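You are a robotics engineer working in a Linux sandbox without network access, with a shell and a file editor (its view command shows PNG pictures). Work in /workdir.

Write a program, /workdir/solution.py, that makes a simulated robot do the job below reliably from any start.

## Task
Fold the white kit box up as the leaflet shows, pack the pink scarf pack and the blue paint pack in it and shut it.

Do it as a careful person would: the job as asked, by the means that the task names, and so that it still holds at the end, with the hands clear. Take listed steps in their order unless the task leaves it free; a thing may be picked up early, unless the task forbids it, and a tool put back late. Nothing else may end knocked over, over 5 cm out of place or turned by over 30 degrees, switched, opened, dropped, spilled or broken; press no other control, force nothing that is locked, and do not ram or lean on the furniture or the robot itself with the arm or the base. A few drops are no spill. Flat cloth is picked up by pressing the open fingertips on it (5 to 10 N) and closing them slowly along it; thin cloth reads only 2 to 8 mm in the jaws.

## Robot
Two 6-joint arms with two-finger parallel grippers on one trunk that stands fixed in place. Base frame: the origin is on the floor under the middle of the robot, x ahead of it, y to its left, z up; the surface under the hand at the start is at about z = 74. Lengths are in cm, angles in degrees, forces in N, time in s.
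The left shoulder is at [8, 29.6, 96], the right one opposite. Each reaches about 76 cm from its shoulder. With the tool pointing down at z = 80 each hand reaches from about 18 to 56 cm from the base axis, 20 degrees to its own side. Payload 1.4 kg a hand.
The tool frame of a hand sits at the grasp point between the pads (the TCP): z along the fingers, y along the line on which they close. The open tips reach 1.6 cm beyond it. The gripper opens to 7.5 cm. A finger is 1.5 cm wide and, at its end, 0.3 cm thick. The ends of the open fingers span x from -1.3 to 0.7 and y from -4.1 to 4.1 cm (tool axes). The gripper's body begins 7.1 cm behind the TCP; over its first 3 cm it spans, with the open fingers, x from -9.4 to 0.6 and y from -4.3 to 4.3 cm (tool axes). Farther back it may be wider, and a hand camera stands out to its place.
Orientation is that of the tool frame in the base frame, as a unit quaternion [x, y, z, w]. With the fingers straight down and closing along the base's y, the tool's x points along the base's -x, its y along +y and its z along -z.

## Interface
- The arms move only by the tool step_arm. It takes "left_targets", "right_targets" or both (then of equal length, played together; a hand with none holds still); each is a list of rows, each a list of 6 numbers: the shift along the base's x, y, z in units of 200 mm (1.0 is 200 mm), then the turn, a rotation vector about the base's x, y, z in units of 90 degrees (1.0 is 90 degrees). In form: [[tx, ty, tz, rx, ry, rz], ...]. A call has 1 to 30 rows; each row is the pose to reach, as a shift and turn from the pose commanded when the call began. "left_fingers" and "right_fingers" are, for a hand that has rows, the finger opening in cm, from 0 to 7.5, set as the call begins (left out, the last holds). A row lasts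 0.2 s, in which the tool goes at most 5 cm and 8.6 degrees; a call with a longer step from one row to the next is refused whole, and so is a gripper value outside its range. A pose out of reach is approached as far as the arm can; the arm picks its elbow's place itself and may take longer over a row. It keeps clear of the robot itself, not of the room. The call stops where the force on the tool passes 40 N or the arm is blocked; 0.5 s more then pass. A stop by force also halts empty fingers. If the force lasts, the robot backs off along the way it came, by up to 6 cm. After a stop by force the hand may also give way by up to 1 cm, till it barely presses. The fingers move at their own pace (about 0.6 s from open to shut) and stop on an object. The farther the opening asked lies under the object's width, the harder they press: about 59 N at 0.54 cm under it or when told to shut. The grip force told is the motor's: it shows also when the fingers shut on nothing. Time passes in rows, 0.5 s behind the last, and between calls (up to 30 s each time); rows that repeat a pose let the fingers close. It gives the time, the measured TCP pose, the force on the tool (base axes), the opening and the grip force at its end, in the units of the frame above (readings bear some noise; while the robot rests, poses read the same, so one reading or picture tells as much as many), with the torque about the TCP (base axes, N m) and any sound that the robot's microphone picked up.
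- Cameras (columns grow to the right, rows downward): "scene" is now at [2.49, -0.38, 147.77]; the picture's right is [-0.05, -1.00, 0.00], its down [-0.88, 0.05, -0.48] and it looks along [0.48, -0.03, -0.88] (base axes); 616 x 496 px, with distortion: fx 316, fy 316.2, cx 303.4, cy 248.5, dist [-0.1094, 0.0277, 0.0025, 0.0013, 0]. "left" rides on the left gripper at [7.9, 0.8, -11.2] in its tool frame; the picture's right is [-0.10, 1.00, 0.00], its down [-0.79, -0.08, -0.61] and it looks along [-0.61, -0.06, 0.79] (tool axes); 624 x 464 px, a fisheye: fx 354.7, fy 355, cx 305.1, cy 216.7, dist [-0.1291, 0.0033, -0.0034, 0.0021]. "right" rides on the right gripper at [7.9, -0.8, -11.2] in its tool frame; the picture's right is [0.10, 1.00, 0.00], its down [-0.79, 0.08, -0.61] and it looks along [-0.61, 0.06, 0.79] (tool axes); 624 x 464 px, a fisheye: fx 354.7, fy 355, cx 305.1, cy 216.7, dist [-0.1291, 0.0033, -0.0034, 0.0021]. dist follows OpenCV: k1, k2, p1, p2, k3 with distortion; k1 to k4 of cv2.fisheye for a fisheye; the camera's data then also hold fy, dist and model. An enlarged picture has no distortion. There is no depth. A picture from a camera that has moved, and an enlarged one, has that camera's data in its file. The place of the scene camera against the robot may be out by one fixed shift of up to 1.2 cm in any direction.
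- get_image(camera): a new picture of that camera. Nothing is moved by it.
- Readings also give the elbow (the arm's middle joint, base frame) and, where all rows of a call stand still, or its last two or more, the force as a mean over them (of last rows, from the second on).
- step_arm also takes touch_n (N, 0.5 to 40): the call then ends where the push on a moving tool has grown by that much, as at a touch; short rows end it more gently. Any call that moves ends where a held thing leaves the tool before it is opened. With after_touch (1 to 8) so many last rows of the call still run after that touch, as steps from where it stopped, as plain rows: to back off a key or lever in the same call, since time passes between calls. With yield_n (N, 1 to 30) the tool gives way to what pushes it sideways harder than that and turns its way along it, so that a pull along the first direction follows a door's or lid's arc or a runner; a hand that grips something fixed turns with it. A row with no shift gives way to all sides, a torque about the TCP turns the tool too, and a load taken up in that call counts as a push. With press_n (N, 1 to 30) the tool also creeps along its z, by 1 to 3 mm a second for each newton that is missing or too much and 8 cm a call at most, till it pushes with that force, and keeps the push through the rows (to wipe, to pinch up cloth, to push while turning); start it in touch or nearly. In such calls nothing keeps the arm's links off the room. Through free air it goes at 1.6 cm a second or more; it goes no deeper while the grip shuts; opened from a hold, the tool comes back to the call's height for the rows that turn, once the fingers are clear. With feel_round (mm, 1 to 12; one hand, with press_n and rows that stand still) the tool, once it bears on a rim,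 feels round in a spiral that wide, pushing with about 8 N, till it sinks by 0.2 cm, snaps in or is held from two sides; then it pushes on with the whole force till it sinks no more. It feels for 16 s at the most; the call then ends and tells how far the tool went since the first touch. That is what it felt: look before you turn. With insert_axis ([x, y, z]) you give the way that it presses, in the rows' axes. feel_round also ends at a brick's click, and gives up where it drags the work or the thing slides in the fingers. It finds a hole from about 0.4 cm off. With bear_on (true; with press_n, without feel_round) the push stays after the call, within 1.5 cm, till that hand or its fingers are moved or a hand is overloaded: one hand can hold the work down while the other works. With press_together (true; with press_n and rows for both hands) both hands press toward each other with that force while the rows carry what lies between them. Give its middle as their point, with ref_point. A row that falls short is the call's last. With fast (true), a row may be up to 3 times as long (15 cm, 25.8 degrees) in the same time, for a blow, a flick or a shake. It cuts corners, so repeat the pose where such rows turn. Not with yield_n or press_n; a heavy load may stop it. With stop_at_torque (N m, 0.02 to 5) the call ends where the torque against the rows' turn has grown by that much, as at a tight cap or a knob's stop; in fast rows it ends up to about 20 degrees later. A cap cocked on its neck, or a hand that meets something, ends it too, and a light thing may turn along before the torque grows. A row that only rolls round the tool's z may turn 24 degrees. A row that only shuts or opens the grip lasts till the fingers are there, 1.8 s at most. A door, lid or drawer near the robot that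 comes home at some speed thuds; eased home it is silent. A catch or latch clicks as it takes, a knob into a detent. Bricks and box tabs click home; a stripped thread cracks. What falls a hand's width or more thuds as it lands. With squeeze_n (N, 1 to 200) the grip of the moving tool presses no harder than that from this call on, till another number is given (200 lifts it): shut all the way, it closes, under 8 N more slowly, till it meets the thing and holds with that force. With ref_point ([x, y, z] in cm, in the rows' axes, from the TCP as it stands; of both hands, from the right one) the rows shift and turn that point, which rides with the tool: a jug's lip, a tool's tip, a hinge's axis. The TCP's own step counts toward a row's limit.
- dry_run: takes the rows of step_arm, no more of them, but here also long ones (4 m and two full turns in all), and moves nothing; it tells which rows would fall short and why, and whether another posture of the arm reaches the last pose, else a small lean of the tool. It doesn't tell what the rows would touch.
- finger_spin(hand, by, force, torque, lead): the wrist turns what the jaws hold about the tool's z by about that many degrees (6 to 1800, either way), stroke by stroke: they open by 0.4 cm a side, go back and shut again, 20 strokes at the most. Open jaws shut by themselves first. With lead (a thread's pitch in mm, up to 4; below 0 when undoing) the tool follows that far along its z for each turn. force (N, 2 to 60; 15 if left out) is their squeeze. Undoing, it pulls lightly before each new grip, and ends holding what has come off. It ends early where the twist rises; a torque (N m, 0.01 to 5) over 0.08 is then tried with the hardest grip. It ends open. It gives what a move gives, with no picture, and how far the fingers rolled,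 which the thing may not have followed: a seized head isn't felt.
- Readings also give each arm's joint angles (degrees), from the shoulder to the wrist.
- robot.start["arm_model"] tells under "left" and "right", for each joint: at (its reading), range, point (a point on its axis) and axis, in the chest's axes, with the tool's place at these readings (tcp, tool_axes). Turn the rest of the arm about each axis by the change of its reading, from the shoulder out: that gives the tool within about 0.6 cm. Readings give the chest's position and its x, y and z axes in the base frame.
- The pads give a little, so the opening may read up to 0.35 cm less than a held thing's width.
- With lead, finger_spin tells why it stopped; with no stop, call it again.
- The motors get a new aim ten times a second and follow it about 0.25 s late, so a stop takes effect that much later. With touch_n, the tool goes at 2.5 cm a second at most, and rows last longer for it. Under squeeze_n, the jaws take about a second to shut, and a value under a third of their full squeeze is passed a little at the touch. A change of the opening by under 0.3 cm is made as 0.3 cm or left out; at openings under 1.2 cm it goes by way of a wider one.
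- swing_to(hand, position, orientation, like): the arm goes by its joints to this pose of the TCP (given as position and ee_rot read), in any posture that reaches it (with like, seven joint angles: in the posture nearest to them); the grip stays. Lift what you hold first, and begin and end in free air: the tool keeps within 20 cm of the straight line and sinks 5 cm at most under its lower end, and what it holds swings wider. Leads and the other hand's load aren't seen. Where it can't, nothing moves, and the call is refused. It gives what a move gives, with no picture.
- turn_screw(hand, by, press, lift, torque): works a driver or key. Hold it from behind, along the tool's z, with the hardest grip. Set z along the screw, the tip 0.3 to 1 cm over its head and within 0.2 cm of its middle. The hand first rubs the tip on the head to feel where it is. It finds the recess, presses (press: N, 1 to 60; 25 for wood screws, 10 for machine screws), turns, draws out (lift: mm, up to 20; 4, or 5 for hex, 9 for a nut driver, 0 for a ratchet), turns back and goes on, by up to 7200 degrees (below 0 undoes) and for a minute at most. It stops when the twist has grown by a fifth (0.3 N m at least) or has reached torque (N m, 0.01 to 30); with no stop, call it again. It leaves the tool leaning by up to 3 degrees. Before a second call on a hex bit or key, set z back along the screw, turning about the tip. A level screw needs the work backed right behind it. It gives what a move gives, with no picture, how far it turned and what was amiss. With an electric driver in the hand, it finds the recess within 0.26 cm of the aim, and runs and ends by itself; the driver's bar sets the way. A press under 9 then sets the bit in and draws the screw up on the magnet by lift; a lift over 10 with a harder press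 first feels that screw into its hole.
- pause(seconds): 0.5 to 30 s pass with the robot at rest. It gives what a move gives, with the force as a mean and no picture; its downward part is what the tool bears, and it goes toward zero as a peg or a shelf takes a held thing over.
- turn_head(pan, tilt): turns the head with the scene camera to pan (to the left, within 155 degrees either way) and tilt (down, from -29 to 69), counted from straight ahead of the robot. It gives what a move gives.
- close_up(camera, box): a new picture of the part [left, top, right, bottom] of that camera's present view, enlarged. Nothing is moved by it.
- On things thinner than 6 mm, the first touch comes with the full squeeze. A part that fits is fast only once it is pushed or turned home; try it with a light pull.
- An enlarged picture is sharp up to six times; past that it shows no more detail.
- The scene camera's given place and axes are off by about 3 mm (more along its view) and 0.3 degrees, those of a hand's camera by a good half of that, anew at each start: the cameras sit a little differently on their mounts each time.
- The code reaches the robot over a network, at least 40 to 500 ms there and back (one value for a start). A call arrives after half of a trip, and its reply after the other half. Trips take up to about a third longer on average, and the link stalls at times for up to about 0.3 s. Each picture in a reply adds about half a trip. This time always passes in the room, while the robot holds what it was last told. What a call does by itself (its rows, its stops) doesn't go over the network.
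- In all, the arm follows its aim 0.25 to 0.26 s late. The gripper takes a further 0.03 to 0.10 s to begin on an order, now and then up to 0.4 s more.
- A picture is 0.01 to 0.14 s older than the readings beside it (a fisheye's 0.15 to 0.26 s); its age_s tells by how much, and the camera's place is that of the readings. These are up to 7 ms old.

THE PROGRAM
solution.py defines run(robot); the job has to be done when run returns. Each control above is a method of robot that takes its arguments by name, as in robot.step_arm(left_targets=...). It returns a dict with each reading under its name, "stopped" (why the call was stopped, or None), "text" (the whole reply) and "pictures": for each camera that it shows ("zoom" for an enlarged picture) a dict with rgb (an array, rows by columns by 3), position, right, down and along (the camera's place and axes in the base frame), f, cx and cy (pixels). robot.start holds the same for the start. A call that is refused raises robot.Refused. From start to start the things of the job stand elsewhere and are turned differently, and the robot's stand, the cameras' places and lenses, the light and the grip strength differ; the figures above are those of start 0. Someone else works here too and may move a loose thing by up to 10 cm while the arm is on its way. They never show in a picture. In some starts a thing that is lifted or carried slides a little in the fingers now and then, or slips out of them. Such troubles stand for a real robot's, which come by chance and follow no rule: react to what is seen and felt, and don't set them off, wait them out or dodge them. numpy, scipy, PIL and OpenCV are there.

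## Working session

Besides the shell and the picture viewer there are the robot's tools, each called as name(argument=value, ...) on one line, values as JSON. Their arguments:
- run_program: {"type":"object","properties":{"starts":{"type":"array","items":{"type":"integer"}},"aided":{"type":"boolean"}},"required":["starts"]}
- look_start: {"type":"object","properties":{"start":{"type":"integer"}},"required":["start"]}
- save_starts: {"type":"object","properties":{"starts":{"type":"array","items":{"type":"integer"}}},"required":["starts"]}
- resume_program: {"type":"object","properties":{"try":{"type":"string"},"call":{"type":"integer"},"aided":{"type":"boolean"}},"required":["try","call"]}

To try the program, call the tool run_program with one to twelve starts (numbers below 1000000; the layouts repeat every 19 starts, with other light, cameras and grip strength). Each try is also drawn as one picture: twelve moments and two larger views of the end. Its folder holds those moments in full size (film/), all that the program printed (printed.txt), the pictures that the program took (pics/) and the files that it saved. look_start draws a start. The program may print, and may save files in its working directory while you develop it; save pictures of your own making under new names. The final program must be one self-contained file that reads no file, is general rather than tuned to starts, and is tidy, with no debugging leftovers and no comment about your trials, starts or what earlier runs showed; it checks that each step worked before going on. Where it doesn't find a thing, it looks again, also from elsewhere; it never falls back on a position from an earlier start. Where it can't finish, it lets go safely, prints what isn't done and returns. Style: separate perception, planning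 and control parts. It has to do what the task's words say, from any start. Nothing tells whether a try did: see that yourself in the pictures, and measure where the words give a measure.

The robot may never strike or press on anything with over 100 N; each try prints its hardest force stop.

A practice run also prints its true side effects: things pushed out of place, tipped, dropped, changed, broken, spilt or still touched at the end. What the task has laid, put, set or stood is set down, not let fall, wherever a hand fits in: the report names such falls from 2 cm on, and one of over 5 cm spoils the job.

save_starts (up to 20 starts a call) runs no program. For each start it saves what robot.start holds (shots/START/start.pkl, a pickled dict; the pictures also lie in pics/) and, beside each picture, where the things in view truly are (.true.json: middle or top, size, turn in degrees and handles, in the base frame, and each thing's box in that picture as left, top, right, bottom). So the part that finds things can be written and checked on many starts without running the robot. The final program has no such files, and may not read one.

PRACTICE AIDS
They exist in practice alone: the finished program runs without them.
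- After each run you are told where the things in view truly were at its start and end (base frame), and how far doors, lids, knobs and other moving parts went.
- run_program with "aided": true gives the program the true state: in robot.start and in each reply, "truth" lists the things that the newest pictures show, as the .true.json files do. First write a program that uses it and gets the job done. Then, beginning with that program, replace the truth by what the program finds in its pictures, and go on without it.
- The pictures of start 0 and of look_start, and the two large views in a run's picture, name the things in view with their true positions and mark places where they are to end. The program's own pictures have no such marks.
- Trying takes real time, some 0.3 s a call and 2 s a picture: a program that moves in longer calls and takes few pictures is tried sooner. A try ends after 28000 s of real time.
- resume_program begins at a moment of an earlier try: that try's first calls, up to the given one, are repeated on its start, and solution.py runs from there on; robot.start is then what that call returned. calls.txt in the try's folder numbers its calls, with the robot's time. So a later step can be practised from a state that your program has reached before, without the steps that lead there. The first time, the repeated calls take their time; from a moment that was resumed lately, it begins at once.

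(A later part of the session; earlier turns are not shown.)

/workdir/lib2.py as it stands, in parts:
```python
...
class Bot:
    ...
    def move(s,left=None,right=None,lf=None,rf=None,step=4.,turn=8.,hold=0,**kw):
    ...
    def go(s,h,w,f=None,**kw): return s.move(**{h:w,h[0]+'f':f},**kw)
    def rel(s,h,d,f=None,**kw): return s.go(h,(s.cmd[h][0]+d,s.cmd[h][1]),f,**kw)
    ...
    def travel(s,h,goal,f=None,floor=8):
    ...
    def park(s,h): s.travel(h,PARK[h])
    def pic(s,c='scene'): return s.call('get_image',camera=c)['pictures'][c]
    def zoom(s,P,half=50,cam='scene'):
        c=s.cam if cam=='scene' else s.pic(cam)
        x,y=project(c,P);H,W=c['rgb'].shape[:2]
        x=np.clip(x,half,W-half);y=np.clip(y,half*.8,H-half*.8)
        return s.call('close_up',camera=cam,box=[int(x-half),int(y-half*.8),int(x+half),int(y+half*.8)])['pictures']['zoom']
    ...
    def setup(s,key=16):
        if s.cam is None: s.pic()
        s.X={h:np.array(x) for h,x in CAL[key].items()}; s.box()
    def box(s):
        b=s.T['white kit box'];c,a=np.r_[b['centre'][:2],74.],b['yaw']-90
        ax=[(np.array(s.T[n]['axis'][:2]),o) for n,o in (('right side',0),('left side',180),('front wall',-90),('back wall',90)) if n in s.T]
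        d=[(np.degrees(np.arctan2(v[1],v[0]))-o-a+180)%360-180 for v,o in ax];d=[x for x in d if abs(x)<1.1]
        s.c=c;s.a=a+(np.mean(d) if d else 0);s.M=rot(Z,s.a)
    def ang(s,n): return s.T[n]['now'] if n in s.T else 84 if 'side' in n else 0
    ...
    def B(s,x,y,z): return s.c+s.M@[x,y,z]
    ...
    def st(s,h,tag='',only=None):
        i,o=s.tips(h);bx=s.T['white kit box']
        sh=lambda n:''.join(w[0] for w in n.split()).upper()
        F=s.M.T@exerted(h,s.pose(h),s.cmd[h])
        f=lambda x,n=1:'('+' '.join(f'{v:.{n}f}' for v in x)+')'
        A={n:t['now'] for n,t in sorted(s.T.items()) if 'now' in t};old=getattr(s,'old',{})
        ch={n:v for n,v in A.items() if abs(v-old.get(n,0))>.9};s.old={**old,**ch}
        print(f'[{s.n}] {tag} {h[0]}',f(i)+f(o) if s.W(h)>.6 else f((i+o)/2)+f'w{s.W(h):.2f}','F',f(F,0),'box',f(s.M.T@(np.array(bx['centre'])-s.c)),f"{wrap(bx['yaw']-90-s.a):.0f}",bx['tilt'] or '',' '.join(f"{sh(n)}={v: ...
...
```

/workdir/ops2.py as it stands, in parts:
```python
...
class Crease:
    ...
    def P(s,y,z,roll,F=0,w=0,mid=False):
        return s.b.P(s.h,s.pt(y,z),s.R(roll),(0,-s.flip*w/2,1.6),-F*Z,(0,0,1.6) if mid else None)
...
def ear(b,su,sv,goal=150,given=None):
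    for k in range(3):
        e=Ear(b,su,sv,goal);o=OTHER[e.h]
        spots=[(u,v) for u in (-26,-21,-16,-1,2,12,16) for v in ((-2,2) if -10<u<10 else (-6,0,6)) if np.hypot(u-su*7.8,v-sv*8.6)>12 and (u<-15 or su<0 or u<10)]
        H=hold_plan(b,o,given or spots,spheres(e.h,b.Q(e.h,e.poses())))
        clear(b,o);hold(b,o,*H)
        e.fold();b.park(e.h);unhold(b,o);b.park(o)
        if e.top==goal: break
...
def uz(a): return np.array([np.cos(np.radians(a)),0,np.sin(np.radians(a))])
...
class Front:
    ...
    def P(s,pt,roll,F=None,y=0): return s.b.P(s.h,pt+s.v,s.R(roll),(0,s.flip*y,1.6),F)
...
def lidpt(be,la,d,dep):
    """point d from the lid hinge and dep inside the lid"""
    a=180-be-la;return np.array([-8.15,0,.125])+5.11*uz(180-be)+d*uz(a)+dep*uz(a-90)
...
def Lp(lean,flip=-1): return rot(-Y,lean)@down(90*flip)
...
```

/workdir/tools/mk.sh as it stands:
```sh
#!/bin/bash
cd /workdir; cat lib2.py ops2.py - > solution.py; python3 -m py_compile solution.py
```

```bash
cd /workdir; for r in 030 032 034 036; do echo == $r; cut -c1-150 runs/${r}_start16/printed.txt | grep -v '^ ' | head -42; sed -n '/^def exp/,$p' runs/${r}_start16/solution.py; done
```

```text
== 030
[0]  l (19.6 29.8 22.3)(25.2 34.8 22.2) F (0 0 0) box (0.0 0.0 0.2) -1  RS=83
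right back ear ('left', 1, 0, 40, 140) 20.0
hold right 15 (-26, -6) (0, 15, 45)
[6] pinch l (-11.4 7.0 2.8)(-11.0 6.4 2.8) F (1 -0 0) box (0.1 -0.3 0.2) -1  LS=84 RBE=29
[7] over l (-4.9 6.0 2.5)w0.21 F (-1 1 0) box (0.0 0.1 0.2) 0  RBE=139 RS=90
[11] done l (-9.6 5.7 7.1)(-6.6 5.5 7.1) F (0 0 1) box (0.0 0.1 0.2) 0  RBE=83 RS=82
left back ear ('right', -1, 0, 0, 120) 25.0
hold left 24 (16, -6) (15, 0, 0)
[21] pinch r (-12.3 -8.9 3.0)w0.23 F (-0 -0 -0) box (-0.1 0.1 0.2) -1  
[22] over r (-5.6 -4.7 3.0)w0.23 F (-1 0 0) box (-0.1 0.1 0.3) -1 1 FW=-3 IW=2 LBE=120 LS=89
[26] done r (-10.8 -5.1 7.6)(-7.9 -4.2 7.7) F (-1 -0 1) box (-0.1 0.1 0.2) -1  FW=-1 IW=1 LBE=71 LS=83
left back ear ('right', 1, -15, 20, 140) 19.0
hold left 20 (16, 6) (15, -15, -45)
[37] pinch r (-7.6 -5.4 3.0)w0.23 F (0 -0 -1) box (0.0 0.0 0.2) -1  LBE=91 LS=82
[38] over r (-5.4 -6.4 2.6)w0.23 F (-0 0 -1) box (-0.1 0.1 0.3) -1 1 FW=-4 IW=2 LBE=139 LS=89
[42] done r (-6.5 -5.4 7.1)(-9.5 -5.4 7.2) F (0 0 0) box (-0.1 0.1 0.2) -1  FW=-1 IW=0 LBE=82 LS=82
right front ear ('left', 1, 0, 0, 140) 43.0
hold right 23 (-16, -6) (15, 0, 45)
[53] pinch l (11.3 8.9 2.5)w0.23 F (-0 0 0) box (0.0 0.0 0.2) -0  
[54] over l (5.0 6.1 2.6)w0.23 F (1 0 -0) box (0.0 0.0 0.2) -0  RFE=139 RS=89
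[58] done l (6.4 5.6 7.3)(9.4 5.8 7.2) F (0 0 1) box (0.0 0.0 0.2) -0  RFE=83 RS=82
carry 23.5 right [ 0.   -9.02  2.7 ]
carried [32.9 -3.6 74. ] 50.71059313749964
left front ear ('left', -1, 30, 40, 140) 32.0
hold right 16 (-21, -6) (-10, 15, 90)
[75] pinch l (11.6 -6.1 3.1)w0.21 F (-0 -1 0) box (0.0 0.0 0.2) 0  LFE=38 LS=80
[76] over l (4.0 -5.4 2.8)w0.21 F (1 -0 -1) box (0.0 0.0 0.2) 0  LFE=138 LS=89
[80] done l (6.7 -4.6 7.8)(9.7 -4.9 7.7) F (0 1 1) box (0.0 0.0 0.2) 0  LFE=82 LS=80
def exp(b):
    b.setup(16);b.st('left')
    for su,sv in ((-1,1),(-1,-1),(1,1)): ear(b,su,sv)
    carry(b,(33,-4,51))
    ear(b,1,-1)
    b.zoom(b.B(5,0,2),80)
== 032
[1]  l (22.3 31.9 22.2)w0.00 F (0 0 0) box (0.0 0.0 0.2) -0  LBE=82 RBE=82 RS=82
right front ear ('left', 1, 0, 0, 114) 43.0
hold right 23 (-21, -6) (15, 0, -45)
[7] pinch l (11.2 9.1 2.6)w0.23 F (0 0 -1) box (-0.1 0.1 0.2) -0  LS=82 RFE=-1
[8] over l (6.2 5.4 2.7)w0.23 F (0 0 -1) box (-0.1 0.1 0.2) -0  RFE=113 RS=89
[12] done l (7.5 5.6 7.3)(10.3 6.7 7.2) F (-0 -0 1) box (-0.1 0.1 0.2) -0  RFE=66 RS=81
carry 23.5 right [ 0.   -9.02  2.7 ]
carried [33.2 -3.5 74. ] 51.07245640720771
left front ear ('left', -1, 30, 40, 114) 33.0
hold right 22 (-16, -6) (0, 0, 90)
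[28] pinch l (11.5 -6.0 3.1)w0.21 F (-1 0 0) box (0.0 0.0 0.2) -0  LFE=39
[29] over l (5.6 -4.1 2.9)w0.21 F (1 -1 -2) box (0.0 0.0 0.2) -0  LFE=113 LS=89
[33] done l (8.1 -4.2 7.8)(10.9 -5.3 7.6) F (-0 0 1) box (0.0 0.0 0.2) -0  LFE=66 LS=81
inner wall (np.float64(17.031222920256894), 'left', 1, 0, array([13.93,  1.8 ,  0.  ]))
[40] seat l (12.0 2.2 -0.1)(18.7 2.2 -0.4) F (1 0 -16) box (0.1 -0.0 0.2) 0  
[41] rolled l (12.2 2.0 0.1)(14.3 2.1 2.2) F (2 -0 -14) box (-0.7 -0.1 0.2) 0  IW=6 WT=15
[43] done l (11.0 2.0 6.9)(18.4 2.0 6.9) F (-0 0 -0) box (-0.9 0.0 0.2) 0  
[46] seat l (12.0 2.2 -0.1)(18.4 2.2 -0.4) F (1 0 -16) box (0.1 -0.0 0.2) -0  
[47] rolled l (12.1 2.2 0.1)(15.6 2.2 3.8) F (1 -0 -15) box (0.2 0.0 0.2) -0  IW=22 WT=58
[49] done l (10.8 2.1 6.7)(18.2 2.1 6.7) F (-0 0 1) box (-0.1 0.0 0.2) -0  IW=6 WT=25
[52] seat l (13.1 2.0 0.2)(17.4 2.0 0.1) F (0 0 -8) box (-0.2 -0.0 0.2) -0  IW=10
[53] pinch l (13.3 1.8 2.3)w0.21 F (0 0 1) box (-0.0 -0.4 0.1) -0  FW=4 IW=26 LBE=81 LFE=66 RBE=81 RFE=66 WT=59
[54] rolled l (11.1 1.9 2.1)w0.21 F (1 -0 -0) box (-0.5 -0.2 0.1) 1  FW=7 LFE=83 RFE=83 WT=110
[56] back l (11.6 2.0 2.1)w0.21 F (0 0 -0) box (-0.7 -0.1 0.2) -0  FW=3 IW=19 LFE=67 RFE=67 WT=103
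hold right 21 (-21, -10) (-10, 0, 45)
[60] up l (11.4 2.0 3.7)w0.21 F (-0 0 1) box (-0.7 -0.2 0.8) -0 4 BW=2 LFE=66 L=1 WT=99
[61] up l (11.0 2.0 5.4)w0.21 F (-1 0 1) box (-0.8 -0.1 1.6) 1 7 BW=4 FW=5 IW=16 L=3 WT=98
[62] up l (10.3 2.3 7.1)w0.21 F (-4 -1 1) box (-1.1 0.0 2.4) 1 12 BW=7 FW=6 IW=14 LLW=1 L=5 WT=96
[63] up l (9.6 2.5 8.4)w0.21 F (-5 -1 0) box (-1.3 0.2 2.9) 2 15 BW=9 FW=8 IW=12 WT=95
[64] up l (9.2 2.7 8.7)w0.21 F (-7 -1 0) box (-1.5 0.4 3.0) 2 15 FW=10 IW=11
[66] relax l (9.9 2.5 6.5)w0.21 F (-2 -1 -0) box (-1.3 0.3 1.9) 2 10 BW=6 IW=16 L=3 WT=102
[69] STOP left p [34.09  0.46 85.82] p-cmd [-0.01  0.21 -2.89] left hand out of reach, approached as far as the arm can: row 1 (row 1: joint 4 at its 
[69] released l (4.7 1.9 8.8)(6.9 1.9 10.9) F (0 0 0) box (-1.1 0.3 0.2) 2  BW=-0 FW=-0 IW=11 LLW=-0 L=0 WT=65
[71] at l (14.4 2.0 3.3)(20.2 2.0 1.7) F (-0 0 1) box (0.0 0.0 0.2) -0  IW=12 WT=69
[72] up l (5.0 2.1 5.5)(11.1 2.1 5.5) F (-1 1 -1) box (-0.1 0.1 0.2) -0  FW=4 IW=15 WT=94
[73] 180 l (5.0 2.1 5.0)(11.1 2.1 5.1) F (-1 0 -2) box (-0.1 0.1 0.2) -0  FW=1 IW=16 WT=98
[74] 225 l (6.2 2.0 2.8)(12.2 2.0 3.0) F (-0 0 -3) box (-0.1 0.1 0.2) -0  
[75] 235 l (7.3 2.0 2.7)(11.1 2.0 2.9) F (-2 0 -1) box (-0.1 0.1 0.2) -0  FW=3 IW=18 LFE=72 LS=82 RFE=72 WT=108
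[76] 250 l (8.4 2.1 2.4)(10.6 2.1 2.6) F (-3 0 -1) box (-0.1 0.2 0.2) -0  LFE=81 RFE=81 RS=83 WT=118
[77] shut l (9.5 2.1 3.0)(10.6 2.1 3.1) F (-4 0 -5) box (-0.1 0.2 0.2) -0  FW=-0 IW=13 LFE=73 RFE=73 WT=114
[79] done l (7.2 2.1 8.3)(10.1 2.1 8.3) F (-1 0 2) box (-0.2 0.2 0.2) -0  IW=11 LFE=66 RFE=66 WT=77
[83]  l (31.0 27.4 22.0)(33.3 29.3 22.0) F (-0 -0 1) box (-0.2 0.2 0.2) -0  WT=67
def exp(b):
    b.setup(16);b.st('left')
    ear(b,1,1)
    carry(b,(33,-4,51))
    ear(b,1,-1)
    c=Crease(b,'inner wall',('left',),shift=1.8)
    for k in range(4):
        if c.now()<23: c.lift(d=1.6)
    f=Front(b,c.flip,c.pitch);f.v=c.o[1]*Y
    c.o[0]=13.26;c.L=5.5;f.r=c.pinch(.6)
    f.lead([(0,a) for a in np.linspace(90,142,6)],'rolled');b.call('pause',seconds=10)
    f.lead([(0,125)],'back')
    H=hold_plan(b,'right',[(-3,-3),(-3,2),(-16,-6),(-21,-6),(-16,0),(-21,-10),(-26,-6)],spheres('left',b.Q('left',[(ridge(a)+f.r*uz(p)+f.v,f.R(p-90)) for a,p in ((0,125),(90,125))])))
    hold(b,'right',*H)
    for a in (20,40,60,80,92): f.lead([(a,125)],'up',-X*(a>50))
    b.call('pause',seconds=10)
    f.lead([(a,135) for a in np.linspace(92,55,4)],'relax')
    b.go('left',b.cmd['left'],3,hold=2);b.rel('left',5*b.M@uz(135));b.rel('left',3*Z);b.st('left','released')
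    f.push(*f.state())
    b.park('left');unhold(b,'right');b.park('right');b.st('left')
    b.zoom(b.B(5,0,2),60)
== 034
[1]  l (10.9 2.1 6.7)(18.4 2.1 6.7) F (0 0 0) box (0.0 0.0 0.2) -0  IW=6 LBE=82 LFE=66 LS=81 RBE=82 RFE=66 RS=81 WT=25
right front ear ('left', 1, 0, 0, 150) 22.0
hold right 28 (-16, -6) (0, 15, 75)
[5] hold r (-16.0 -6.3 0.2)w0.00 F (0 0 -11) box (0.0 0.0 0.2) -0  
[8] pinch l (9.3 5.7 3.3)w0.21 F (-0 0 -2) box (0.0 0.0 0.2) -0  
[9] over l (4.7 6.6 2.9)w0.21 F (1 -0 -2) box (0.1 -0.1 0.2) -0  RFE=149 RS=90
[13] done l (6.2 5.7 7.6)(9.2 5.6 7.6) F (-0 -0 -0) box (0.1 -0.1 0.2) -0  RFE=89 RS=81
left front ear ('right', -1, 0, 0, 150) 20.0
hold left 12 (-16, -6) (30, 0, -15)
[21] hold l (-15.9 -5.9 0.5)w0.00 F (0 0 -12) box (0.0 0.0 0.2) -0  
[24] pinch r (9.7 -5.1 3.6)w0.23 F (0 0 0) box (0.0 0.0 0.2) -0  
[25] over r (3.9 -6.3 3.1)w0.23 F (0 -0 -1) box (0.0 0.0 0.2) -0  LFE=149 LS=91
[29] done r (6.0 -4.7 8.0)(9.1 -4.6 8.0) F (0 -0 1) box (0.0 0.0 0.2) -0  LFE=89 LS=81
inner wall (np.float64(17.031222920257036), 'left', 1, 0, array([13.93,  1.8 ,  0.  ]))
[37] seat l (13.5 1.7 0.3)(17.3 1.7 0.2) F (0 0 -8) box (-0.2 -0.0 0.2) -0  IW=13
[38] pinch l (13.3 1.9 2.7)w0.21 F (1 0 -1) box (-0.1 0.0 0.1) -0  FW=5 IW=24 WT=60
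hold right 8 (-5, -5) (15, 0, -105)
[42] hold r (-5.0 -4.7 0.3)w0.00 F (0 -0 -11) box (-0.1 0.0 0.1) -0  
[43] up l (12.9 1.8 4.1)w0.21 F (-0 0 2) box (-0.1 0.0 0.2) -0 1 FW=16 IW=20 WT=58
[44] up l (12.3 1.7 5.5)w0.21 F (-1 -0 3) box (-0.1 -0.1 0.5) -0 2 BW=2 FW=28 IW=16 WT=49
[45] up l (11.2 1.7 6.7)w0.21 F (-2 -0 2) box (-0.1 -0.1 0.5) -0 2 FW=45 IW=10 WT=38
[46] up l (9.8 1.8 7.4)w0.21 F (-3 -0 2) box (-0.1 0.0 0.4) -0 1 FW=61 IW=6 WT=28
[47] up l (9.0 1.9 7.6)w0.21 F (-3 -1 2) box (-0.2 0.1 0.4) 1 1 BW=1 FW=70 IW=3 WT=23
[49] relax l (10.8 1.8 7.0)w0.21 F (0 -0 -0) box (-0.1 0.0 0.4) -0 2 FW=54 IW=9 WT=31
[51] released l (8.9 1.6 10.8)(12.9 1.6 11.2) F (-0 0 -0) box (-0.3 0.0 0.1) -0  FW=39
[53] at l (13.2 1.8 6.9)(18.9 1.8 4.8) F (-0 -0 -0) box (-0.1 0.1 0.1) -0  
[54] up l (5.6 1.7 7.7)(11.5 1.7 6.6) F (-1 0 -1) box (-0.1 0.1 0.1) -0  FW=84 IW=14 WT=45
[55] 180 l (4.8 1.7 6.5)(10.8 1.7 6.4) F (0 0 -7) box (-0.1 0.1 0.1) -0  FW=87 IW=27 LFE=92 RFE=92 WT=52
[56] 225 l (5.0 1.7 3.9)(11.0 1.6 3.8) F (2 0 -6) box (-0.1 0.1 0.1) -0  IW=39 LFE=89 LS=88 RFE=89 RS=88 WT=81
[57] 235 l (5.2 1.6 3.9)(8.9 1.6 3.8) F (2 -0 -5) box (0.0 0.0 0.1) -0  IW=37 WT=84
[58] 250 l (6.3 1.6 3.7)(8.5 1.6 3.7) F (1 -0 -6) box (0.0 0.0 0.1) -0  FW=89 IW=41 LS=90 RS=90 WT=97
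[59] shut l (6.9 1.6 3.6)(8.3 1.6 3.6) F (0 -0 -7) box (0.0 0.0 0.1) -0  IW=64 WT=96
[61] done l (6.3 1.9 8.8)(9.2 1.9 8.8) F (0 0 -0) box (-0.1 0.1 0.1) -0  FW=50 IW=32 LS=84 RS=84 WT=52
[66]  l (29.6 28.5 22.6)(31.8 30.5 22.5) F (-0 -0 -2) box (-0.1 0.1 0.1) -0  
def exp(b):
    b.setup(16);b.st('left')
    ear(b,1,1);ear(b,1,-1)
    c=Crease(b,'inner wall',('left',),shift=1.8)
    f=Front(b,c.flip,c.pitch);f.v=c.o[1]*Y
    c.o[0]=13.26;c.L=5.5;f.r=c.pinch(.6)
    H=hold_plan(b,'right',[(u,v) for u in (-1,-3,-5) for v in (-5,-2,1,4)],spheres('left',b.Q('left',[(ridge(a)+f.r*uz(p)+f.v,f.R(p-90)) for a,p in ((0,90),(90,95))]+[(np.array([7.8,1.8,2.4]),f.R(0))])))
    hold(b,'right',*H)
    for a in (20,40,60,80,92): f.lead([(a,95)],'up',-X*(a>50))
    b.call('pause',seconds=10)
    f.lead([(a,95) for a in np.linspace(92,55,4)],'relax')
    b.go('left',b.cmd['left'],4,hold=2);b.rel('left',4*Z);b.st('left','released')
    f.push(*f.state(),tilt=-20)
    b.park('left');unhold(b,'right');b.park('right');b.st('left')
    b.zoom(b.B(5,0,2),60)
== 036
[1]  l (29.8 28.4 22.4)(32.1 30.4 22.4) F (0 0 0) box (0.0 0.0 0.1) -0  LBE=66 LS=88 RBE=81 RFE=90 RS=88 WT=76
[3] at l (7.3 -0.0 5.8)w0.00 F (1 0 -1) box (0.0 0.0 0.1) -0  FW=90 IW=103 LFE=90
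[4] 4 l (7.5 -0.0 5.3)w0.00 F (1 0 -4) box (0.0 0.0 0.1) -0  IW=101 WT=78
[5] 8 l (7.4 0.0 5.2)w0.00 F (1 1 -8) box (0.0 0.0 0.1) -0  IW=98 WT=81
[6] 14 l (7.4 0.0 5.2)w0.00 F (1 0 -13) box (0.0 0.0 0.1) -0  
[7] 20 l (7.4 0.1 5.0)w0.00 F (1 0 -19) box (0.0 0.0 0.1) -0  IW=94 WT=85
[8] 26 l (7.4 0.1 4.9)w0.00 F (1 1 -25) box (0.0 0.0 0.1) -0  IW=88 WT=91
[10] off l (7.5 0.2 9.3)w0.00 F (1 0 0) box (0.0 0.0 0.2) -0  
def exp(b):
    b.setup(16);b.st('left');h='left'
    L=down(0-b.a,10) if 0 else down(-180+90+0,0)@rot(Z,0)
    L=down(-90,0)
    pt=np.array([7.55,0,5.55])
    b.travel(h,b.P(h,pt+4*Z,L),0)
    b.go(h,b.P(h,pt,L),step=1.5);b.st(h,'at')
    for F in (4,8,14,20,26):
        b.go(h,b.P(h,pt-.2*Z,L,F=-F*Z),step=1,hold=1);b.st(h,f'{F}')
    b.go(h,b.P(h,pt,L),step=1.5);b.rel(h,4*Z);b.st(h,'off')
    b.park(h)
    b.zoom(b.B(7,0,2),40)
```

```bash
cd /workdir; cat >> ops2.py <<'E'
def fork(b,H,g,vh=4,F=None,df=1.5,up=0,**kw):
    c,s=np.cos(np.radians(g)),np.sin(np.radians(g));W=.92*c+df*s+.2*(g>0);L=Lp(-g)
    return b.P(H,np.array([8.28,vh,5.36-df])-W/2*np.array([c,0,-s])-up*L[:,2],L,F=F),W
def lid2(b,P='right',H='left',vp=-3,vh=4,top=62):
    b.box()
    b.travel(H,fork(b,H,0,up=5)[0],3.2,floor=6.5);b.go(H,fork(b,H,0,df=2)[0],step=2);b.go(H,b.cmd[H],0,squeeze_n=50,hold=6)
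    b.go(H,fork(b,H,0,df=2,F=-6*Z)[0],step=1);b.st(H,'hold')
    def at(al,lean,up=0,F=None):
        L=Lp(lean);return b.P(P,lidpt(.6*al,.4*al,15.3,0)+vp*Y-(1.5+up)*L[:,2],L,F=F)
    b.travel(P,b.P(P,(-29.2,vp,7),Lp(0)),4,floor=6.5);b.go(P,b.P(P,(-29.2,vp,1.7),Lp(0)),step=2)
    b.go(P,at(0,0),0,squeeze_n=30,hold=6);b.st(P,'pinch')
    for a0,a1 in ((0,top/2),(top/2,top)):
        b.go(P,[at(a,-a*.22,F=3*uz(180-.9*a)) for a in np.linspace(a0,a1,4)[1:]],step=2);b.pic();b.st(P,'up')
    b.go(P,[at(a,-a*.2) for a in np.linspace(top,24,5)[1:]],step=2)
    b.go(P,b.cmd[P],3,hold=2);b.go(P,at(24,-7,5),step=2);b.pic();b.st(P,'off')
    be,la=b.ang('back wall'),b.ang('lid')
    def hook(be,la,lean,gap=0,up=0):
        L=Lp(lean);z=L[:,2];return b.P(P,lidpt(be,la,15.4,-.1)+vp*Y+(4-up)*z-(.7+gap)*np.cross(z,Y),L)
    def tip(be,la,d=11,R=0,N=0): return b.P(P,lidpt(be,la,d,-.35)+vp*Y,Lp(28),F=-R*uz(180-be-la)*-1+N*uz(90-be-la))
    b.go(P,[hook(be,la,12,2,10),hook(be,la,12,2)],0,step=2.5);b.go(P,hook(be,la,12),step=1);b.st(P,'hook')
    b.go(P,[hook(be+(44-be)*k,la+(18-la)*k,12+16*k) for k in (.25,.5,.75,1)],step=1.5);b.pic();b.st(P,'ramp')
    b.go(P,[tip(*x,R=.5,N=1) for x in ((52,20),(60,22),(68,24))],step=1.5);b.pic();b.st(P,'up')
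    b.go(P,[tip(*x,R=1,N=1.5) for x in [(78,26),(88,28),(90,30)]],step=1.5);b.pic();b.st(P,'over');print('MARK',b.n)
    b.go(H,fork(b,H,0,df=2)[0],1.5,hold=2);b.go(H,[fork(b,H,g)[0] for g in (0,15,30)],fork(b,H,30)[1],step=1.5,turn=5);b.st(H,'fork')
    for path in ([(90,40),(90,50)],[(90,62)]):
        b.go(P,[tip(*x,R=1,N=2) for x in path],step=1.5);b.pic();b.st(P,str(path[-1]))
    print('MARK',b.n)
    for la,g in ((66,15),(69,0)):
        w,W=fork(b,H,g,df=1.2);b.move(**{P:tip(90,la,R=1,N=2),H:w,H[0]+'f':W if g else 0},step=1,turn=4,squeeze_n=30,hold=3);b.st(P,'tuck');b.st(H,'tuck')
    b.go(P,tip(90,78,N=5),step=1);b.st(P,'in');print('MARK',b.n)
    b.go(H,fork(b,H,0,df=1.2)[0],1.3,hold=2);b.move(**{P:tip(90,84,N=5),H:fork(b,H,-0,df=1.2,up=2)[0]},step=.5);b.st(P,'out')
    b.go(H,fork(b,H,15,up=8)[0]);b.go(P,tip(90,90,N=12),step=1);b.st(P,'shut')
    b.go(P,tip(90,90),step=1);b.rel(P,8*Z);b.park(P);b.park(H);b.pic();b.st(P,'end')
E
tools/mk.sh <<'E'
def exp(b):
    b.setup(16);b.pic()
    for sv in (1,-1): ear(b,-1,sv,150,[(3,y,2.05) for y in (-3,0,3)]+[(-20,y) for y in (-2,2)])
    b.pic();print('MARK',b.n)
    lid2(b)
    b.zoom(b.B(0,0,5),50)
E
```

```text
(no output)
```

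resume_program(try="051_start16", call=420, aided=true)

```text
start 16: the program crashed; ended at 897 s after 4 calls; force stops 0; side effects: none; picture: runs/055_start16/film.png
truly, at the start (base frame, cm): white kit box middle [40.0, -0.3, 74.1], turned 141.0 degrees; pink scarf pack middle [65.1, -1.8, 75.0], turned 87.0 degrees; white kit box inside top [39.9, -0.4, 74.3], turned 141.0 degrees; blue paint pack middle [65.9, 16.3, 74.9], turned -165.0 degrees; white kit box back wall middle [33.3, -8.7, 74.1], turned to -0.0 degrees (shut 90.0, open 0.0); white kit box right front ear middle [38.0, 15.1, 74.1], turned to -0.0 degrees (shut 90.0, open 0.0); white kit box lid middle [26.9, -16.6, 74.1], turned to 0.0 degrees (shut 90.0, open 0.0); white kit box right back ear middle [24.6, -1.6, 74.1], turned to 0.0 degrees (shut 90.0, open 0.0); white kit box right side middle [31.2, 6.7, 74.1], turned to 0.0 degrees (shut 90.0, open 0.0); white kit box left back ear middle [42.0, -15.7, 74.1], turned to 0.0 degrees (shut 90.0, open 0.0); white kit box right lid wing middle [18.7, -10.5, 74.1], turned to 0.0 degrees (shut 90.0, open 0.0); white kit box left lid wing middle [34.6, -23.3, 74.1], turned to 0.0 degrees (shut 90.0, open 0.0); white kit box front wall middle [46.7, 8.0, 74.1], turned to -0.0 degrees (shut 90.0, open 0.0); white kit box wall top middle [48.5, 10.3, 74.1], turned to -0.0 degrees (shut 90.0, open 0.0); white kit box inner wall middle [50.3, 12.5, 74.1], turned to -0.0 degrees (shut 90.0, open 0.0); white kit box lid flap middle [20.8, -24.2, 74.1], turned to 0.0 degrees (shut 90.0, open 0.0)
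truly, at the end (base frame, cm): white kit box middle [42.3, 5.5, 74.1], turned 151.0 degrees; pink scarf pack middle [40.5, 3.0, 75.3], turned 149.0 degrees; white kit box inside top [42.2, 5.3, 74.3], turned 151.0 degrees; blue paint pack middle [43.7, 7.8, 75.2], turned 147.0 degrees; white kit box lid middle [32.1, -12.8, 74.2], turned to -0.0 degrees (shut 90.0, open 0.0); white kit box right lid wing middle [24.7, -9.0, 76.1], turned to 86.9 degrees (shut 90.0, open 0.0); white kit box lid flap middle [27.9, -20.1, 76.1], turned to 68.1 degrees (shut 90.0, open 0.0); white kit box back wall middle [37.1, -3.9, 74.2], turned to 0.0 degrees (shut 90.0, open 0.0); white kit box left lid wing middle [39.2, -17.1, 76.1], turned to 86.1 degrees (shut 90.0, open 0.0); white kit box right back ear middle [33.2, 1.1, 76.7], turned to 80.9 degrees (shut 90.0, open 0.0); white kit box left back ear middle [43.4, -4.6, 76.7], turned to 81.5 degrees (shut 90.0, open 0.0); white kit box right side middle [34.8, 9.7, 76.7], turned to 89.7 degrees (shut 90.0, open 0.0); white kit box left side middle [49.9, 1.2, 76.7], turned to 89.7 degrees (shut 90.0, open 0.0); kit box leaflet middle [49.0, -30.0, 87.3], turned -132.0 degrees; white kit box inner wall middle [46.0, 12.0, 76.7], turned to 85.0 degrees (shut 90.0, open 0.0); white kit box wall top middle [46.2, 12.3, 79.2], turned to 94.2 degrees (shut 90.0, open 0.0)
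truly, parts that move: white kit box back wall turns from 90 (shut) to 0 (open) degrees: -0 at the start, -0 to -0 on the way, 0 at the end; white kit box right front ear turns from 90 (shut) to 0 (open) degrees: -0 at the start, -0 to 89.6 on the way, 89.6 at the end; white kit box lid turns from 90 (shut) to 0 (open) degrees: 0 at the start, 0 to 0 on the way, -0 at the end; white kit box right back ear turns from 90 (shut) to 0 (open) degrees: 0 at the start, 0 to 80.9 on the way, 80.9 at the end; white kit box right side turns from 90 (shut) to 0 (open) degrees: 0 at the start, 0 to 89.7 on the way, 89.7 at the end; white kit box left back ear turns from 90 (shut) to 0 (open) degrees: 0 at the start, 0 to 81.5 on the way, 81.5 at the end; white kit box right lid wing turns from 90 (shut) to 0 (open) degrees: 0 at the start, 0 to 86.9 on the way, 86.9 at the end; white kit box left lid wing turns from 90 (shut) to 0 (open) degrees: 0 at the start, 0 to 86.1 on the way, 86.1 at the end
right back ear ('left', 1, 0, 0, 150) 24.0
hold right 0 [-20.     2.     0.25] (15, -15, 45)
   !! right hand out of reach, approached as far as the arm can: row 4 (row 4: the arm would meet the robot's body; short by 1
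[3] STOP right p [ 29.99 -10.41  78.46] p-cmd [-0.02  0.25  2.98] right hand out of reach, approached as far as the arm can: row 4 (row 4: the arm would meet the robot's body; short by 1.6 cm and 0.0 degree
   !! right hand out of reach, approached as far as the arm can: row 1 (row 1: the arm would meet the robot's body; short by 0
[4] STOP right p [ 30.01 -10.43  78.45] p-cmd [2.62 1.79 1.86] right hand out of reach, approached as far as the arm can: row 1 (row 1: the arm would meet the robot's body; short by 0.9 cm and 2.0 degree
[4] hold r (-19.8 2.1 3.0)w0.00 F (0 0 0) box (0.0 0.0 0.1) 0  FW=90 IW=85 LBE=82 LLW=86 LS=90 LF=68 RBE=81 RFE=90 RLW=87 RS=90 WT=94
tight travel left -17.6
Traceback (most recent call last):
  File "solution.py", line 237, in run
    try: exp(b)
         ~~~^^^
  File "solution.py", line 585, in exp
    for sv in (1,-1): ear(b,-1,sv,150,[(3,y,2.05) for y in (-3,0,3)]+[(-20,y) for y in (-2,2)])
                      ~~~^^^^^^^^^^^^^^^^^^^^^^^^^^^^^^^^^^^^^^^^^^^^^^^^^^^^^^^^^^^^^^^^^^^^^^
  File "solution.py", line 338, in ear
    e.fold();b.park(e.h);unhold(b,o);b.park(o)
    ~~~~~~^^
  File "solution.py", line 324, in fold
    b.travel(h,first(4.5),4+s.lead/13,floor=6.5)
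    ~~~~~~~~^^^^^^^^^^^^^^^^^^^^^^^^^^^^^^^^^^^^
  File "solution.py", line 186, in travel
    if best[0]<-10: raise RuntimeError('no way')
                    ^^^^^^^^^^^^^^^^^^^^^^^^^^^^
RuntimeError: no way
```

```bash
cd /workdir; tools/mk.sh <<'E'
def exp(b):
    b.setup(16);b.pic()
    lid2(b)
    b.zoom(b.B(0,0,5),50)
E
```

```text
(no output)
```

resume_program(try="051_start16", call=420, aided=true)

```text
start 16: the program ran to its end; ended at 950 s after 43 calls; force stops 1, the hardest at 40 N; side effects: none; picture: runs/056_start16/film.png
truly, at the start (base frame, cm): white kit box middle [40.0, -0.3, 74.1], turned 141.0 degrees; pink scarf pack middle [65.1, -1.8, 75.0], turned 87.0 degrees; white kit box inside top [39.9, -0.4, 74.3], turned 141.0 degrees; blue paint pack middle [65.9, 16.3, 74.9], turned -165.0 degrees; white kit box back wall middle [33.3, -8.7, 74.1], turned to -0.0 degrees (shut 90.0, open 0.0); white kit box right front ear middle [38.0, 15.1, 74.1], turned to -0.0 degrees (shut 90.0, open 0.0); white kit box lid middle [26.9, -16.6, 74.1], turned to 0.0 degrees (shut 90.0, open 0.0); white kit box right back ear middle [24.6, -1.6, 74.1], turned to 0.0 degrees (shut 90.0, open 0.0); white kit box right side middle [31.2, 6.7, 74.1], turned to 0.0 degrees (shut 90.0, open 0.0); white kit box left back ear middle [42.0, -15.7, 74.1], turned to 0.0 degrees (shut 90.0, open 0.0); white kit box right lid wing middle [18.7, -10.5, 74.1], turned to 0.0 degrees (shut 90.0, open 0.0); white kit box left lid wing middle [34.6, -23.3, 74.1], turned to 0.0 degrees (shut 90.0, open 0.0); white kit box front wall middle [46.7, 8.0, 74.1], turned to -0.0 degrees (shut 90.0, open 0.0); white kit box wall top middle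 [48.5, 10.3, 74.1], turned to -0.0 degrees (shut 90.0, open 0.0); white kit box inner wall middle [50.3, 12.5, 74.1], turned to -0.0 degrees (shut 90.0, open 0.0); white kit box lid flap middle [20.8, -24.2, 74.1], turned to 0.0 degrees (shut 90.0, open 0.0)
truly, at the end (base frame, cm): white kit box middle [43.1, 21.2, 74.1], turned -168.0 degrees; pink scarf pack middle [44.1, 17.6, 75.3], turned -168.0 degrees; white kit box inside top [43.2, 21.0, 74.3], turned -168.0 degrees; blue paint pack middle [43.2, 23.4, 75.2], turned -170.0 degrees; white kit box wall top middle [41.5, 28.9, 79.2], turned to 91.1 degrees (shut 90.0, open 0.0); kit box leaflet middle [49.0, -30.0, 87.3], turned -132.0 degrees; white kit box front wall middle [41.4, 29.2, 76.7], turned to 89.4 degrees (shut 90.0, open 0.0); white kit box inner wall middle [41.5, 28.5, 76.7], turned to 88.1 degrees (shut 90.0, open 0.0); white kit box right side middle [34.7, 19.4, 76.7], turned to 89.5 degrees (shut 90.0, open 0.0); white kit box left side middle [51.6, 23.1, 76.7], turned to 89.5 degrees (shut 90.0, open 0.0); white kit box right back ear middle [39.2, 12.0, 76.7], turned to 82.5 degrees (shut 90.0, open 0.0); white kit box left back ear middle [50.6, 14.5, 76.7], turned to 82.3 degrees (shut 90.0, open 0.0); white kit box right lid wing middle [38.6, 3.0, 82.2], turned to 85.9 degrees (shut 90.0, open 0.0); white kit box back wall middle [45.4, 10.8, 74.5], turned to 7.4 degrees (shut 90.0, open 0.0); white kit box lid middle [47.0, 3.5, 80.7], turned to 43.2 degrees (shut 90.0, open 0.0); white kit box lid flap middle [47.9, -0.5, 88.6], turned to 58.0 degrees (shut 90.0, open 0.0)
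truly, parts that move: white kit box back wall turns from 90 (shut) to 0 (open) degrees: -0 at the start, -0.2 to 24.8 on the way, 7.4 at the end; white kit box right front ear turns from 90 (shut) to 0 (open) degrees: -0 at the start, -0 to 90.9 on the way, 89.6 at the end; white kit box lid turns from 90 (shut) to 0 (open) degrees: 0 at the start, 0 to 87 on the way, 43.2 at the end; white kit box right back ear turns from 90 (shut) to 0 (open) degrees: 0 at the start, 0 to 87.9 on the way, 82.5 at the end; white kit box right side turns from 90 (shut) to 0 (open) degrees: 0 at the start, 0 to 89.7 on the way, 89.5 at the end; white kit box left back ear turns from 90 (shut) to 0 (open) degrees: 0 at the start, 0 to 87.2 on the way, 82.3 at the end; white kit box right lid wing turns from 90 (shut) to 0 (open) degrees: 0 at the start, 0 to 86.9 on the way, 85.9 at the end; white kit box left lid wing turns from 90 (shut) to 0 (open) degrees: 0 at the start, 0 to 86.1 on the way, 85.5 at the end
[5] hold l (7.2 3.9 3.5)(8.1 3.9 3.5) F (0 0 -7) box (-0.1 -0.0 0.2) 0  FW=90 IW=86 LBE=82 LLW=86 LS=90 LF=68 RBE=81 RFE=90 RLW=87 RS=90 WT=94
[8] pinch r (-28.7 -2.7 1.7)w0.26 F (-0 -0 -1) box (-0.1 -0.0 0.2) 0  LF=89
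[10] up r (-26.6 -2.6 11.1)w0.23 F (-2 -0 1) box (-0.2 -0.0 0.3) 0 1 L=11 LF=67
[12] up r (-19.9 -2.7 18.2)w0.23 F (-1 -0 3) box (-0.3 -0.1 0.5) 0 3 FW=90 L=38 LF=41
[16] off r (-27.9 -2.8 14.1)(-24.9 -2.8 13.7) F (-0 -0 1) box (-0.2 -0.0 0.3) 0 1 FW=90 L=13 LF=69 RBE=82
   !! stopped in row 9 (right hand): the force on the tool passed its limit at 40 N (the readings are from after the stop); th
[17] STOP right p [ 29.96 -22.33  75.55] p-cmd [0.03 0.02 1.06] stops so far: 1, the hardest at 40 N stopped in row 9 (right hand): the force on the tool passed its limit at 40 N (the readings are from after the stop); the commanded pose is 
[18] hook r (-29.9 -2.9 -0.1)w0.05 F (7 2 -13) box (0.0 0.0 0.2) 0  LF=76
[20] ramp r (-18.6 -2.9 12.8)w0.00 F (1 0 1) box (0.0 0.0 0.2) 0  BW=21 L=44 LF=69
[22] up r (-10.2 -3.0 16.0)w0.00 F (2 0 -1) box (0.0 -0.1 0.3) 0 1 LBE=82 L=79
[24] over r (-5.1 -3.4 15.9)w0.00 F (10 1 -8) box (3.0 -0.2 0.2) 3  FW=90 LBE=87 L=86 RBE=88
MARK 24
[26] fork l (9.2 5.1 5.5)(10.9 5.1 4.8) F (-7 -2 -5) box (3.7 0.1 0.2) 11  BW=24 IW=88 WT=91
[28] (90, 50) r (0.3 -7.7 16.0)w0.00 F (9 5 -9) box (5.8 -1.1 0.1) 33  L=85 RFE=91
[30] (90, 62) r (2.8 -6.6 13.0)w0.00 F (2 5 -4) box (9.4 2.2 0.1) 48  BW=20 FW=89 L=87 RBE=86 RFE=90 RLW=86
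MARK 30
[31] tuck r (2.1 -3.6 10.2)w0.00 F (1 1 -1) box (12.7 5.9 0.1) 43  BW=14 LBE=82 L=75 LF=63 RBE=83
[31] tuck l (6.8 3.5 5.9)(8.1 3.5 5.5) F (0 -0 -5) box (12.7 5.9 0.1) 43  
[32] tuck r (2.0 -3.4 9.4)w0.00 F (1 1 -1) box (13.5 6.6 0.1) 42  L=67 LF=59
[32] tuck l (7.7 3.8 5.5)w0.00 F (1 -0 -5) box (13.5 6.6 0.1) 42  
[33] in r (1.7 -3.1 7.1)w0.00 F (2 1 -4) box (13.5 6.6 0.1) 42  BW=5 L=77 LF=50
MARK 33
[35] out r (1.8 -3.1 6.4)w0.00 F (3 0 -6) box (13.6 6.6 0.1) 42  BW=1 L=82 LF=40
[37] shut r (-2.5 -2.0 -0.1)w0.00 F (1 0 -2) box (13.7 6.7 0.1) 42  BW=11 L=56 LF=55
[42] end r (-44.9 -9.1 22.3)w0.00 F (-0 0 1) box (14.1 7.0 0.1) 41  BW=7 L=43 LF=58
```

```bash
cd /workdir; for r in 035; do echo == $r; cut -c1-150 runs/${r}_start16/printed.txt | grep -v '^ ' | head -42; sed -n '/^def exp/,$p' runs/${r}_start16/solution.py; done; cat tools/fit0.py tools/cal1.py tools/packs0.py
```

```text
== 035
[1]  l (6.3 1.8 8.8)(9.3 1.8 8.8) F (0 0 0) box (0.0 0.0 0.1) -0  FW=50 IW=32 LBE=81 LFE=89 LS=84 RBE=81 RFE=89 RS=84 WT=52
[4] up l (4.8 1.6 5.5)(10.7 1.6 5.6) F (-1 0 -4) box (0.0 0.0 0.1) -0  FW=80 IW=37 LFE=96 RFE=97 WT=65
[5] 180 l (4.8 1.6 5.3)(10.8 1.5 5.4) F (-1 -0 -5) box (0.0 0.0 0.1) -0  LS=85 RS=85
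[6] deep l (5.8 1.6 2.4)(11.8 1.5 2.4) F (3 0 -5) box (0.0 0.0 0.1) -0  FW=87 IW=70 LFE=90 LS=91 RFE=90 RS=91 WT=77
[7] shut l (6.0 1.6 2.1)(8.6 1.6 2.1) F (1 0 -3) box (0.1 -0.0 0.1) -0  FW=88 IW=65 LS=89 RS=89 WT=89
[8] 30 l (6.5 1.7 2.2)(8.2 1.7 2.2) F (1 0 -0) box (0.1 -0.0 0.2) -0  IW=80 WT=84
[9] 60 l (7.3 1.7 2.3)(8.2 1.7 2.3) F (-0 0 -1) box (0.1 -0.0 0.2) -0 1 FW=90 IW=108 WT=72
[10] down l (7.4 1.7 2.1)(8.2 1.7 2.1) F (0 0 -10) box (0.1 -0.0 0.1) -0  
[12] done l (6.5 1.8 9.1)(9.5 1.8 9.1) F (-1 -0 -0) box (0.1 -0.0 0.1) -0  IW=104 WT=75
[17]  l (29.6 28.4 22.4)(31.8 30.4 22.4) F (-0 -1 -1) box (-0.3 0.0 0.1) -0  LBE=66
def exp(b):
    b.setup(16);b.st('left')
    f=Front(b,1,0);f.v=1.8*Y
    f.push(*f.state())
    if f.state()[1]<250: f.push(*f.state(),r=4.5,last=225)
    b.park('left');unhold(b,'right');b.park('right');b.st('left')
    b.zoom(b.B(5,0,2),60)
import sys; sys.path.insert(0,'/workdir')
from lib0 import *
import cv2
from scipy import ndimage as ndi
from scipy.optimize import least_squares
from PIL import Image
HALF=[(18.76,0),(18.76,2.93),(19.06,3.12),(19.06,6.18),(18.76,6.37),(18.76,7.99),(13.28,8.32),(13.28,8.8),(13.8,8.88),(13.8,12.45),(11.84,13.45),(7.85,13.45),(7.85,13.63),(-7.83,13.63),(-7.83,13.45),(-11.6,13.45),(-13.57,12.48),(-13.57,8.9),(-13.26,8.6),(-13.26,8.2),(-13.82,8.2),(-13.98,8.98),(-14.55,9.83),(-15.46,10.67),(-16.86,11.55),(-18.55,12.37),(-26.17,12.37),(-27.8,8.2),(-28.56,8.2),(-28.56,7.62),(-32.73,6.45),(-32.73,0)]
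OUT=np.array(HALF+[(x,-y) for x,y in HALF[::-1][1:-1]])
def samples(step=.4):
    P=[];N=[];I=[]
    for i,(a,b) in enumerate(zip(OUT,np.roll(OUT,-1,0))):
        L=np.linalg.norm(b-a)
        if L<1: continue
        t=(b-a)/L
        for s in np.arange(.3,L-.29,step): P.append(a+s*t);N.append([t[1],-t[0]]);I.append(i)
    return np.c_[P,np.full(len(P),.25)],np.c_[N,np.zeros(len(P))],np.array(I)
SP,SN,SI=samples()
def moved(cam,x):
    R=Rot.from_rotvec(x[3:]).as_matrix();c=dict(cam)
    c['position']=np.array(cam['position'])+x[:3]
    for k in('right','down','along'): c[k]=R@np.array(cam[k])
    return c
def samp(im,xy): return ndi.map_coordinates(im,[xy[...,1],xy[...,0]],order=1,mode='constant',cval=0)
def fit(cam,P,N):
    rgb=cam['rgb'].astype(float);s=rgb.sum(2)+1
    blue=(rgb[...,2]-rgb[...,0])/s
    tab=(blue>.09)&(s>120); card=(blue<.06)&(s>380)
    sc=ndi.gaussian_filter(tab*1.,2),ndi.gaussian_filter(card*1.,2)
    ok=(P-cam['position'])@cam['along']>3;P=P[ok];N=N[ok]
    best=None
    for rx in np.arange(-7,7.1,1.):
        for ry in np.arange(-7,7.1,1.):
            for rz in (-4,-2,0,2,4):
                r=np.radians(rx*cam['right']+ry*cam['down']+rz*cam['along'])
                c=moved(cam,np.r_[0,0,0,r])
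                v=(samp(sc[0],project(c,P[::2]+.6*N[::2]))*samp(sc[1],project(c,P[::2]-.6*N[::2]))).sum()
                if best is None or v>best[0]: best=v,np.r_[0,0,0,r]
    x=best[1];red=ndi.gaussian_filter(rgb[...,0],.7)
    for rng in [18,12,8,4,3]:
        c=moved(cam,x);p=project(c,P);t=project(c,P+.05*np.cross(Z,N))-p;n=np.c_[t[:,1],-t[:,0]];n/=np.linalg.norm(n,axis=1)[:,None]
        n*=np.sign(((project(c,P+.05*N)-p)*n).sum(1))[:,None]
        ds=np.arange(-rng,rng+.1,.25);L=p[:,None]+ds[None,:,None]*n[:,None]
        g=samp(red,L-n[:,None])-samp(red,L+n[:,None])
        g*=(samp(sc[0],L+7*n[:,None])>.5)*(samp(sc[1],L-5*n[:,None])>.5)
        k=g.argmax(1);good=(g.max(1)>25)&(k>0)&(k<len(ds)-1)
        q=p+ds[k][:,None]*n
        f=lambda x:np.r_[((project(moved(cam,x),P[good])-q[good])*n[good]).sum(1),x[:3]/3,x[3:]*5]
        r=least_squares(f,x,loss='soft_l1',f_scale=.7);x=r.x
    cov=np.linalg.inv(r.jac.T@r.jac)
    return x,good.sum(),np.median(np.abs(r.fun[:-6])),cov,(P[good],q[good],n[good],SI[ok][good])
if __name__=='__main__':
  for run in sys.argv[1:]:
    data,T=pickle.load(open(f'runs/{run}/data.pkl','rb'))
    c=np.r_[T['white kit box']['centre'][:2],74.];d=np.array(T['inner wall']['centre'])-T['lid']['centre'];a=np.degrees(np.arctan2(d[1],d[0]))
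    M=rot(Z,a);P=c+SP@M.T;N=SN@M.T
    res=[];ims=[]
    for h,pic,r,cmd in data:
        x,n,e,cov,obs=fit(pic,P,N)
        p=np.array(r[h+'_position']);R=Rot.from_quat(r[h+'_ee_rot']).as_matrix()
        dR=Rot.from_rotvec(x[3:]).as_matrix();pt=pic['position']+x[:3]+dR@(p-pic['position'])
        res.append((h,p,R,pt,dR@R,n,e,cov,cmd,obs,{k:v for k,v in pic.items() if k!='rgb'},x))
        im=pic['rgb'].copy()
        for u,v in project(moved(pic,x),P):
            if 0<u<624 and 0<v<464: cv2.circle(im,(int(u),int(v)),1,(255,0,0))
        ims.append(im)
        if len(res)%4==0: print(h,'dp',pt-p,'dR',np.degrees(x[3:]),n,round(e,2))
    pickle.dump((res,c,a),open(f'runs/{run}/fit.pkl','wb'))
    Image.fromarray(np.vstack([np.hstack(ims[i:i+16:4]) for i in (0,24)])).resize((1872,696)).save('/tmp/a.png')
import sys; sys.path.insert(0,'/workdir')
from lib0 import *
from scipy.optimize import least_squares
def grav(h,q):
    p,R,P,A=fk(h,q)
    pts=[(P[1]+P[2])/2,(P[2]+P[3])/2,(P[3]+P[4])/2,P[4]+R@[0,0,6]];ms=[1.5,1.,.45,.9]
    tau=np.zeros(6)
    for j in range(1,6):
        for k,(x,m) in enumerate(zip(pts,ms)):
            if k>=min(j-1,3): tau[j]+=A[j]@np.cross((x-P[j])/100,-9.81*m*Z)
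    return tau
G0=np.array([0,.05,.15,.35,1.2,0])
for run in sys.argv[1:]:
  res,c,a=pickle.load(open(f'runs/{run}/fit.pkl','rb'))
  print(run,c,a)
  for h in ['right','left']:
    D=[r for r in res if r[0]==h and np.sqrt(np.diag(r[7])[:3].sum())<.35]
    Q=[ik(h,r[1],r[2]) for r in D];G=[grav(h,q) for q in Q]
    def pred(x,i):
        p,R,_,_=fk(h,Q[i]+x[:6]+(G0+x[15:21])*G[i])
        p=p+R@x[6:9];R=R@Rot.from_rotvec(np.radians(x[9:12])).as_matrix()
        return p+x[12:15],R
    def f(x):
        o=[]
        for i,r in enumerate(D):
            p,R=pred(x,i);o.append(np.r_[p-r[3],np.degrees(Rot.from_matrix(R@r[4].T).as_rotvec())/3]/.08)
        return np.r_[np.ravel(o),x[:6]/2,x[6:9]/.15,x[9:12]/.2,x[12:15]/.1,x[15:]/[.01,.05,.07,.2,.4,.01]]
    s=least_squares(f,np.zeros(21));e=s.fun[:6*len(D)].reshape(-1,6)*.08
    print(h,np.sqrt((e**2).mean(0))*[1,1,1,3,3,3]); print([round(float(x),3) for x in s.x])
import sys; sys.path.insert(0,'/workdir')
exec(open('lib2.py').read()+open('ops2.py').read())
import glob
for i in range(19):
    T={}
    for f in glob.glob(f'shots/{i}/pics/*.true.json'):
        for t in json.load(open(f))['things']: T[t['name']]=t
    b=T['white kit box'];line=f"{i:2d} box {b['centre'][0]:.0f},{b['centre'][1]:.0f} h{wrap(b['yaw']-90):.0f}"
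    for n in ('pink scarf pack','blue paint pack'):
        if n not in T: line+=' | ?';continue
        t=T[n];c=np.array(t['centre']);best=(-99,);bt=(-99,)
        for h,fl,pitch,roll,d in itertools.product(SIGN,(0,180),range(-45,50,5),(-15,0,15),(-3.5,0,3.5)):
            R=down(t['yaw']+fl,pitch,roll);p=c+d*heading(t['yaw'])+[0,0,.3]
            v=min(ease(h,ik(h,p,R)),ease(h,ik(h,p+7*Z,R)));sc=min(v,6)*10-abs(pitch)*.2-abs(roll)*.5-abs(d)
            if sc>best[0]: best=sc,round(float(v)),h[0],pitch,roll,d
        dist=min(np.hypot(c[0]-6,c[1]-30),np.hypot(c[0]-6,c[1]+30))
        line+=f" | {c[0]:.0f},{c[1]:.0f} y{t['yaw']:.0f} {t['size']} d={dist:.0f} {best[1:]}"
    print(line)
```

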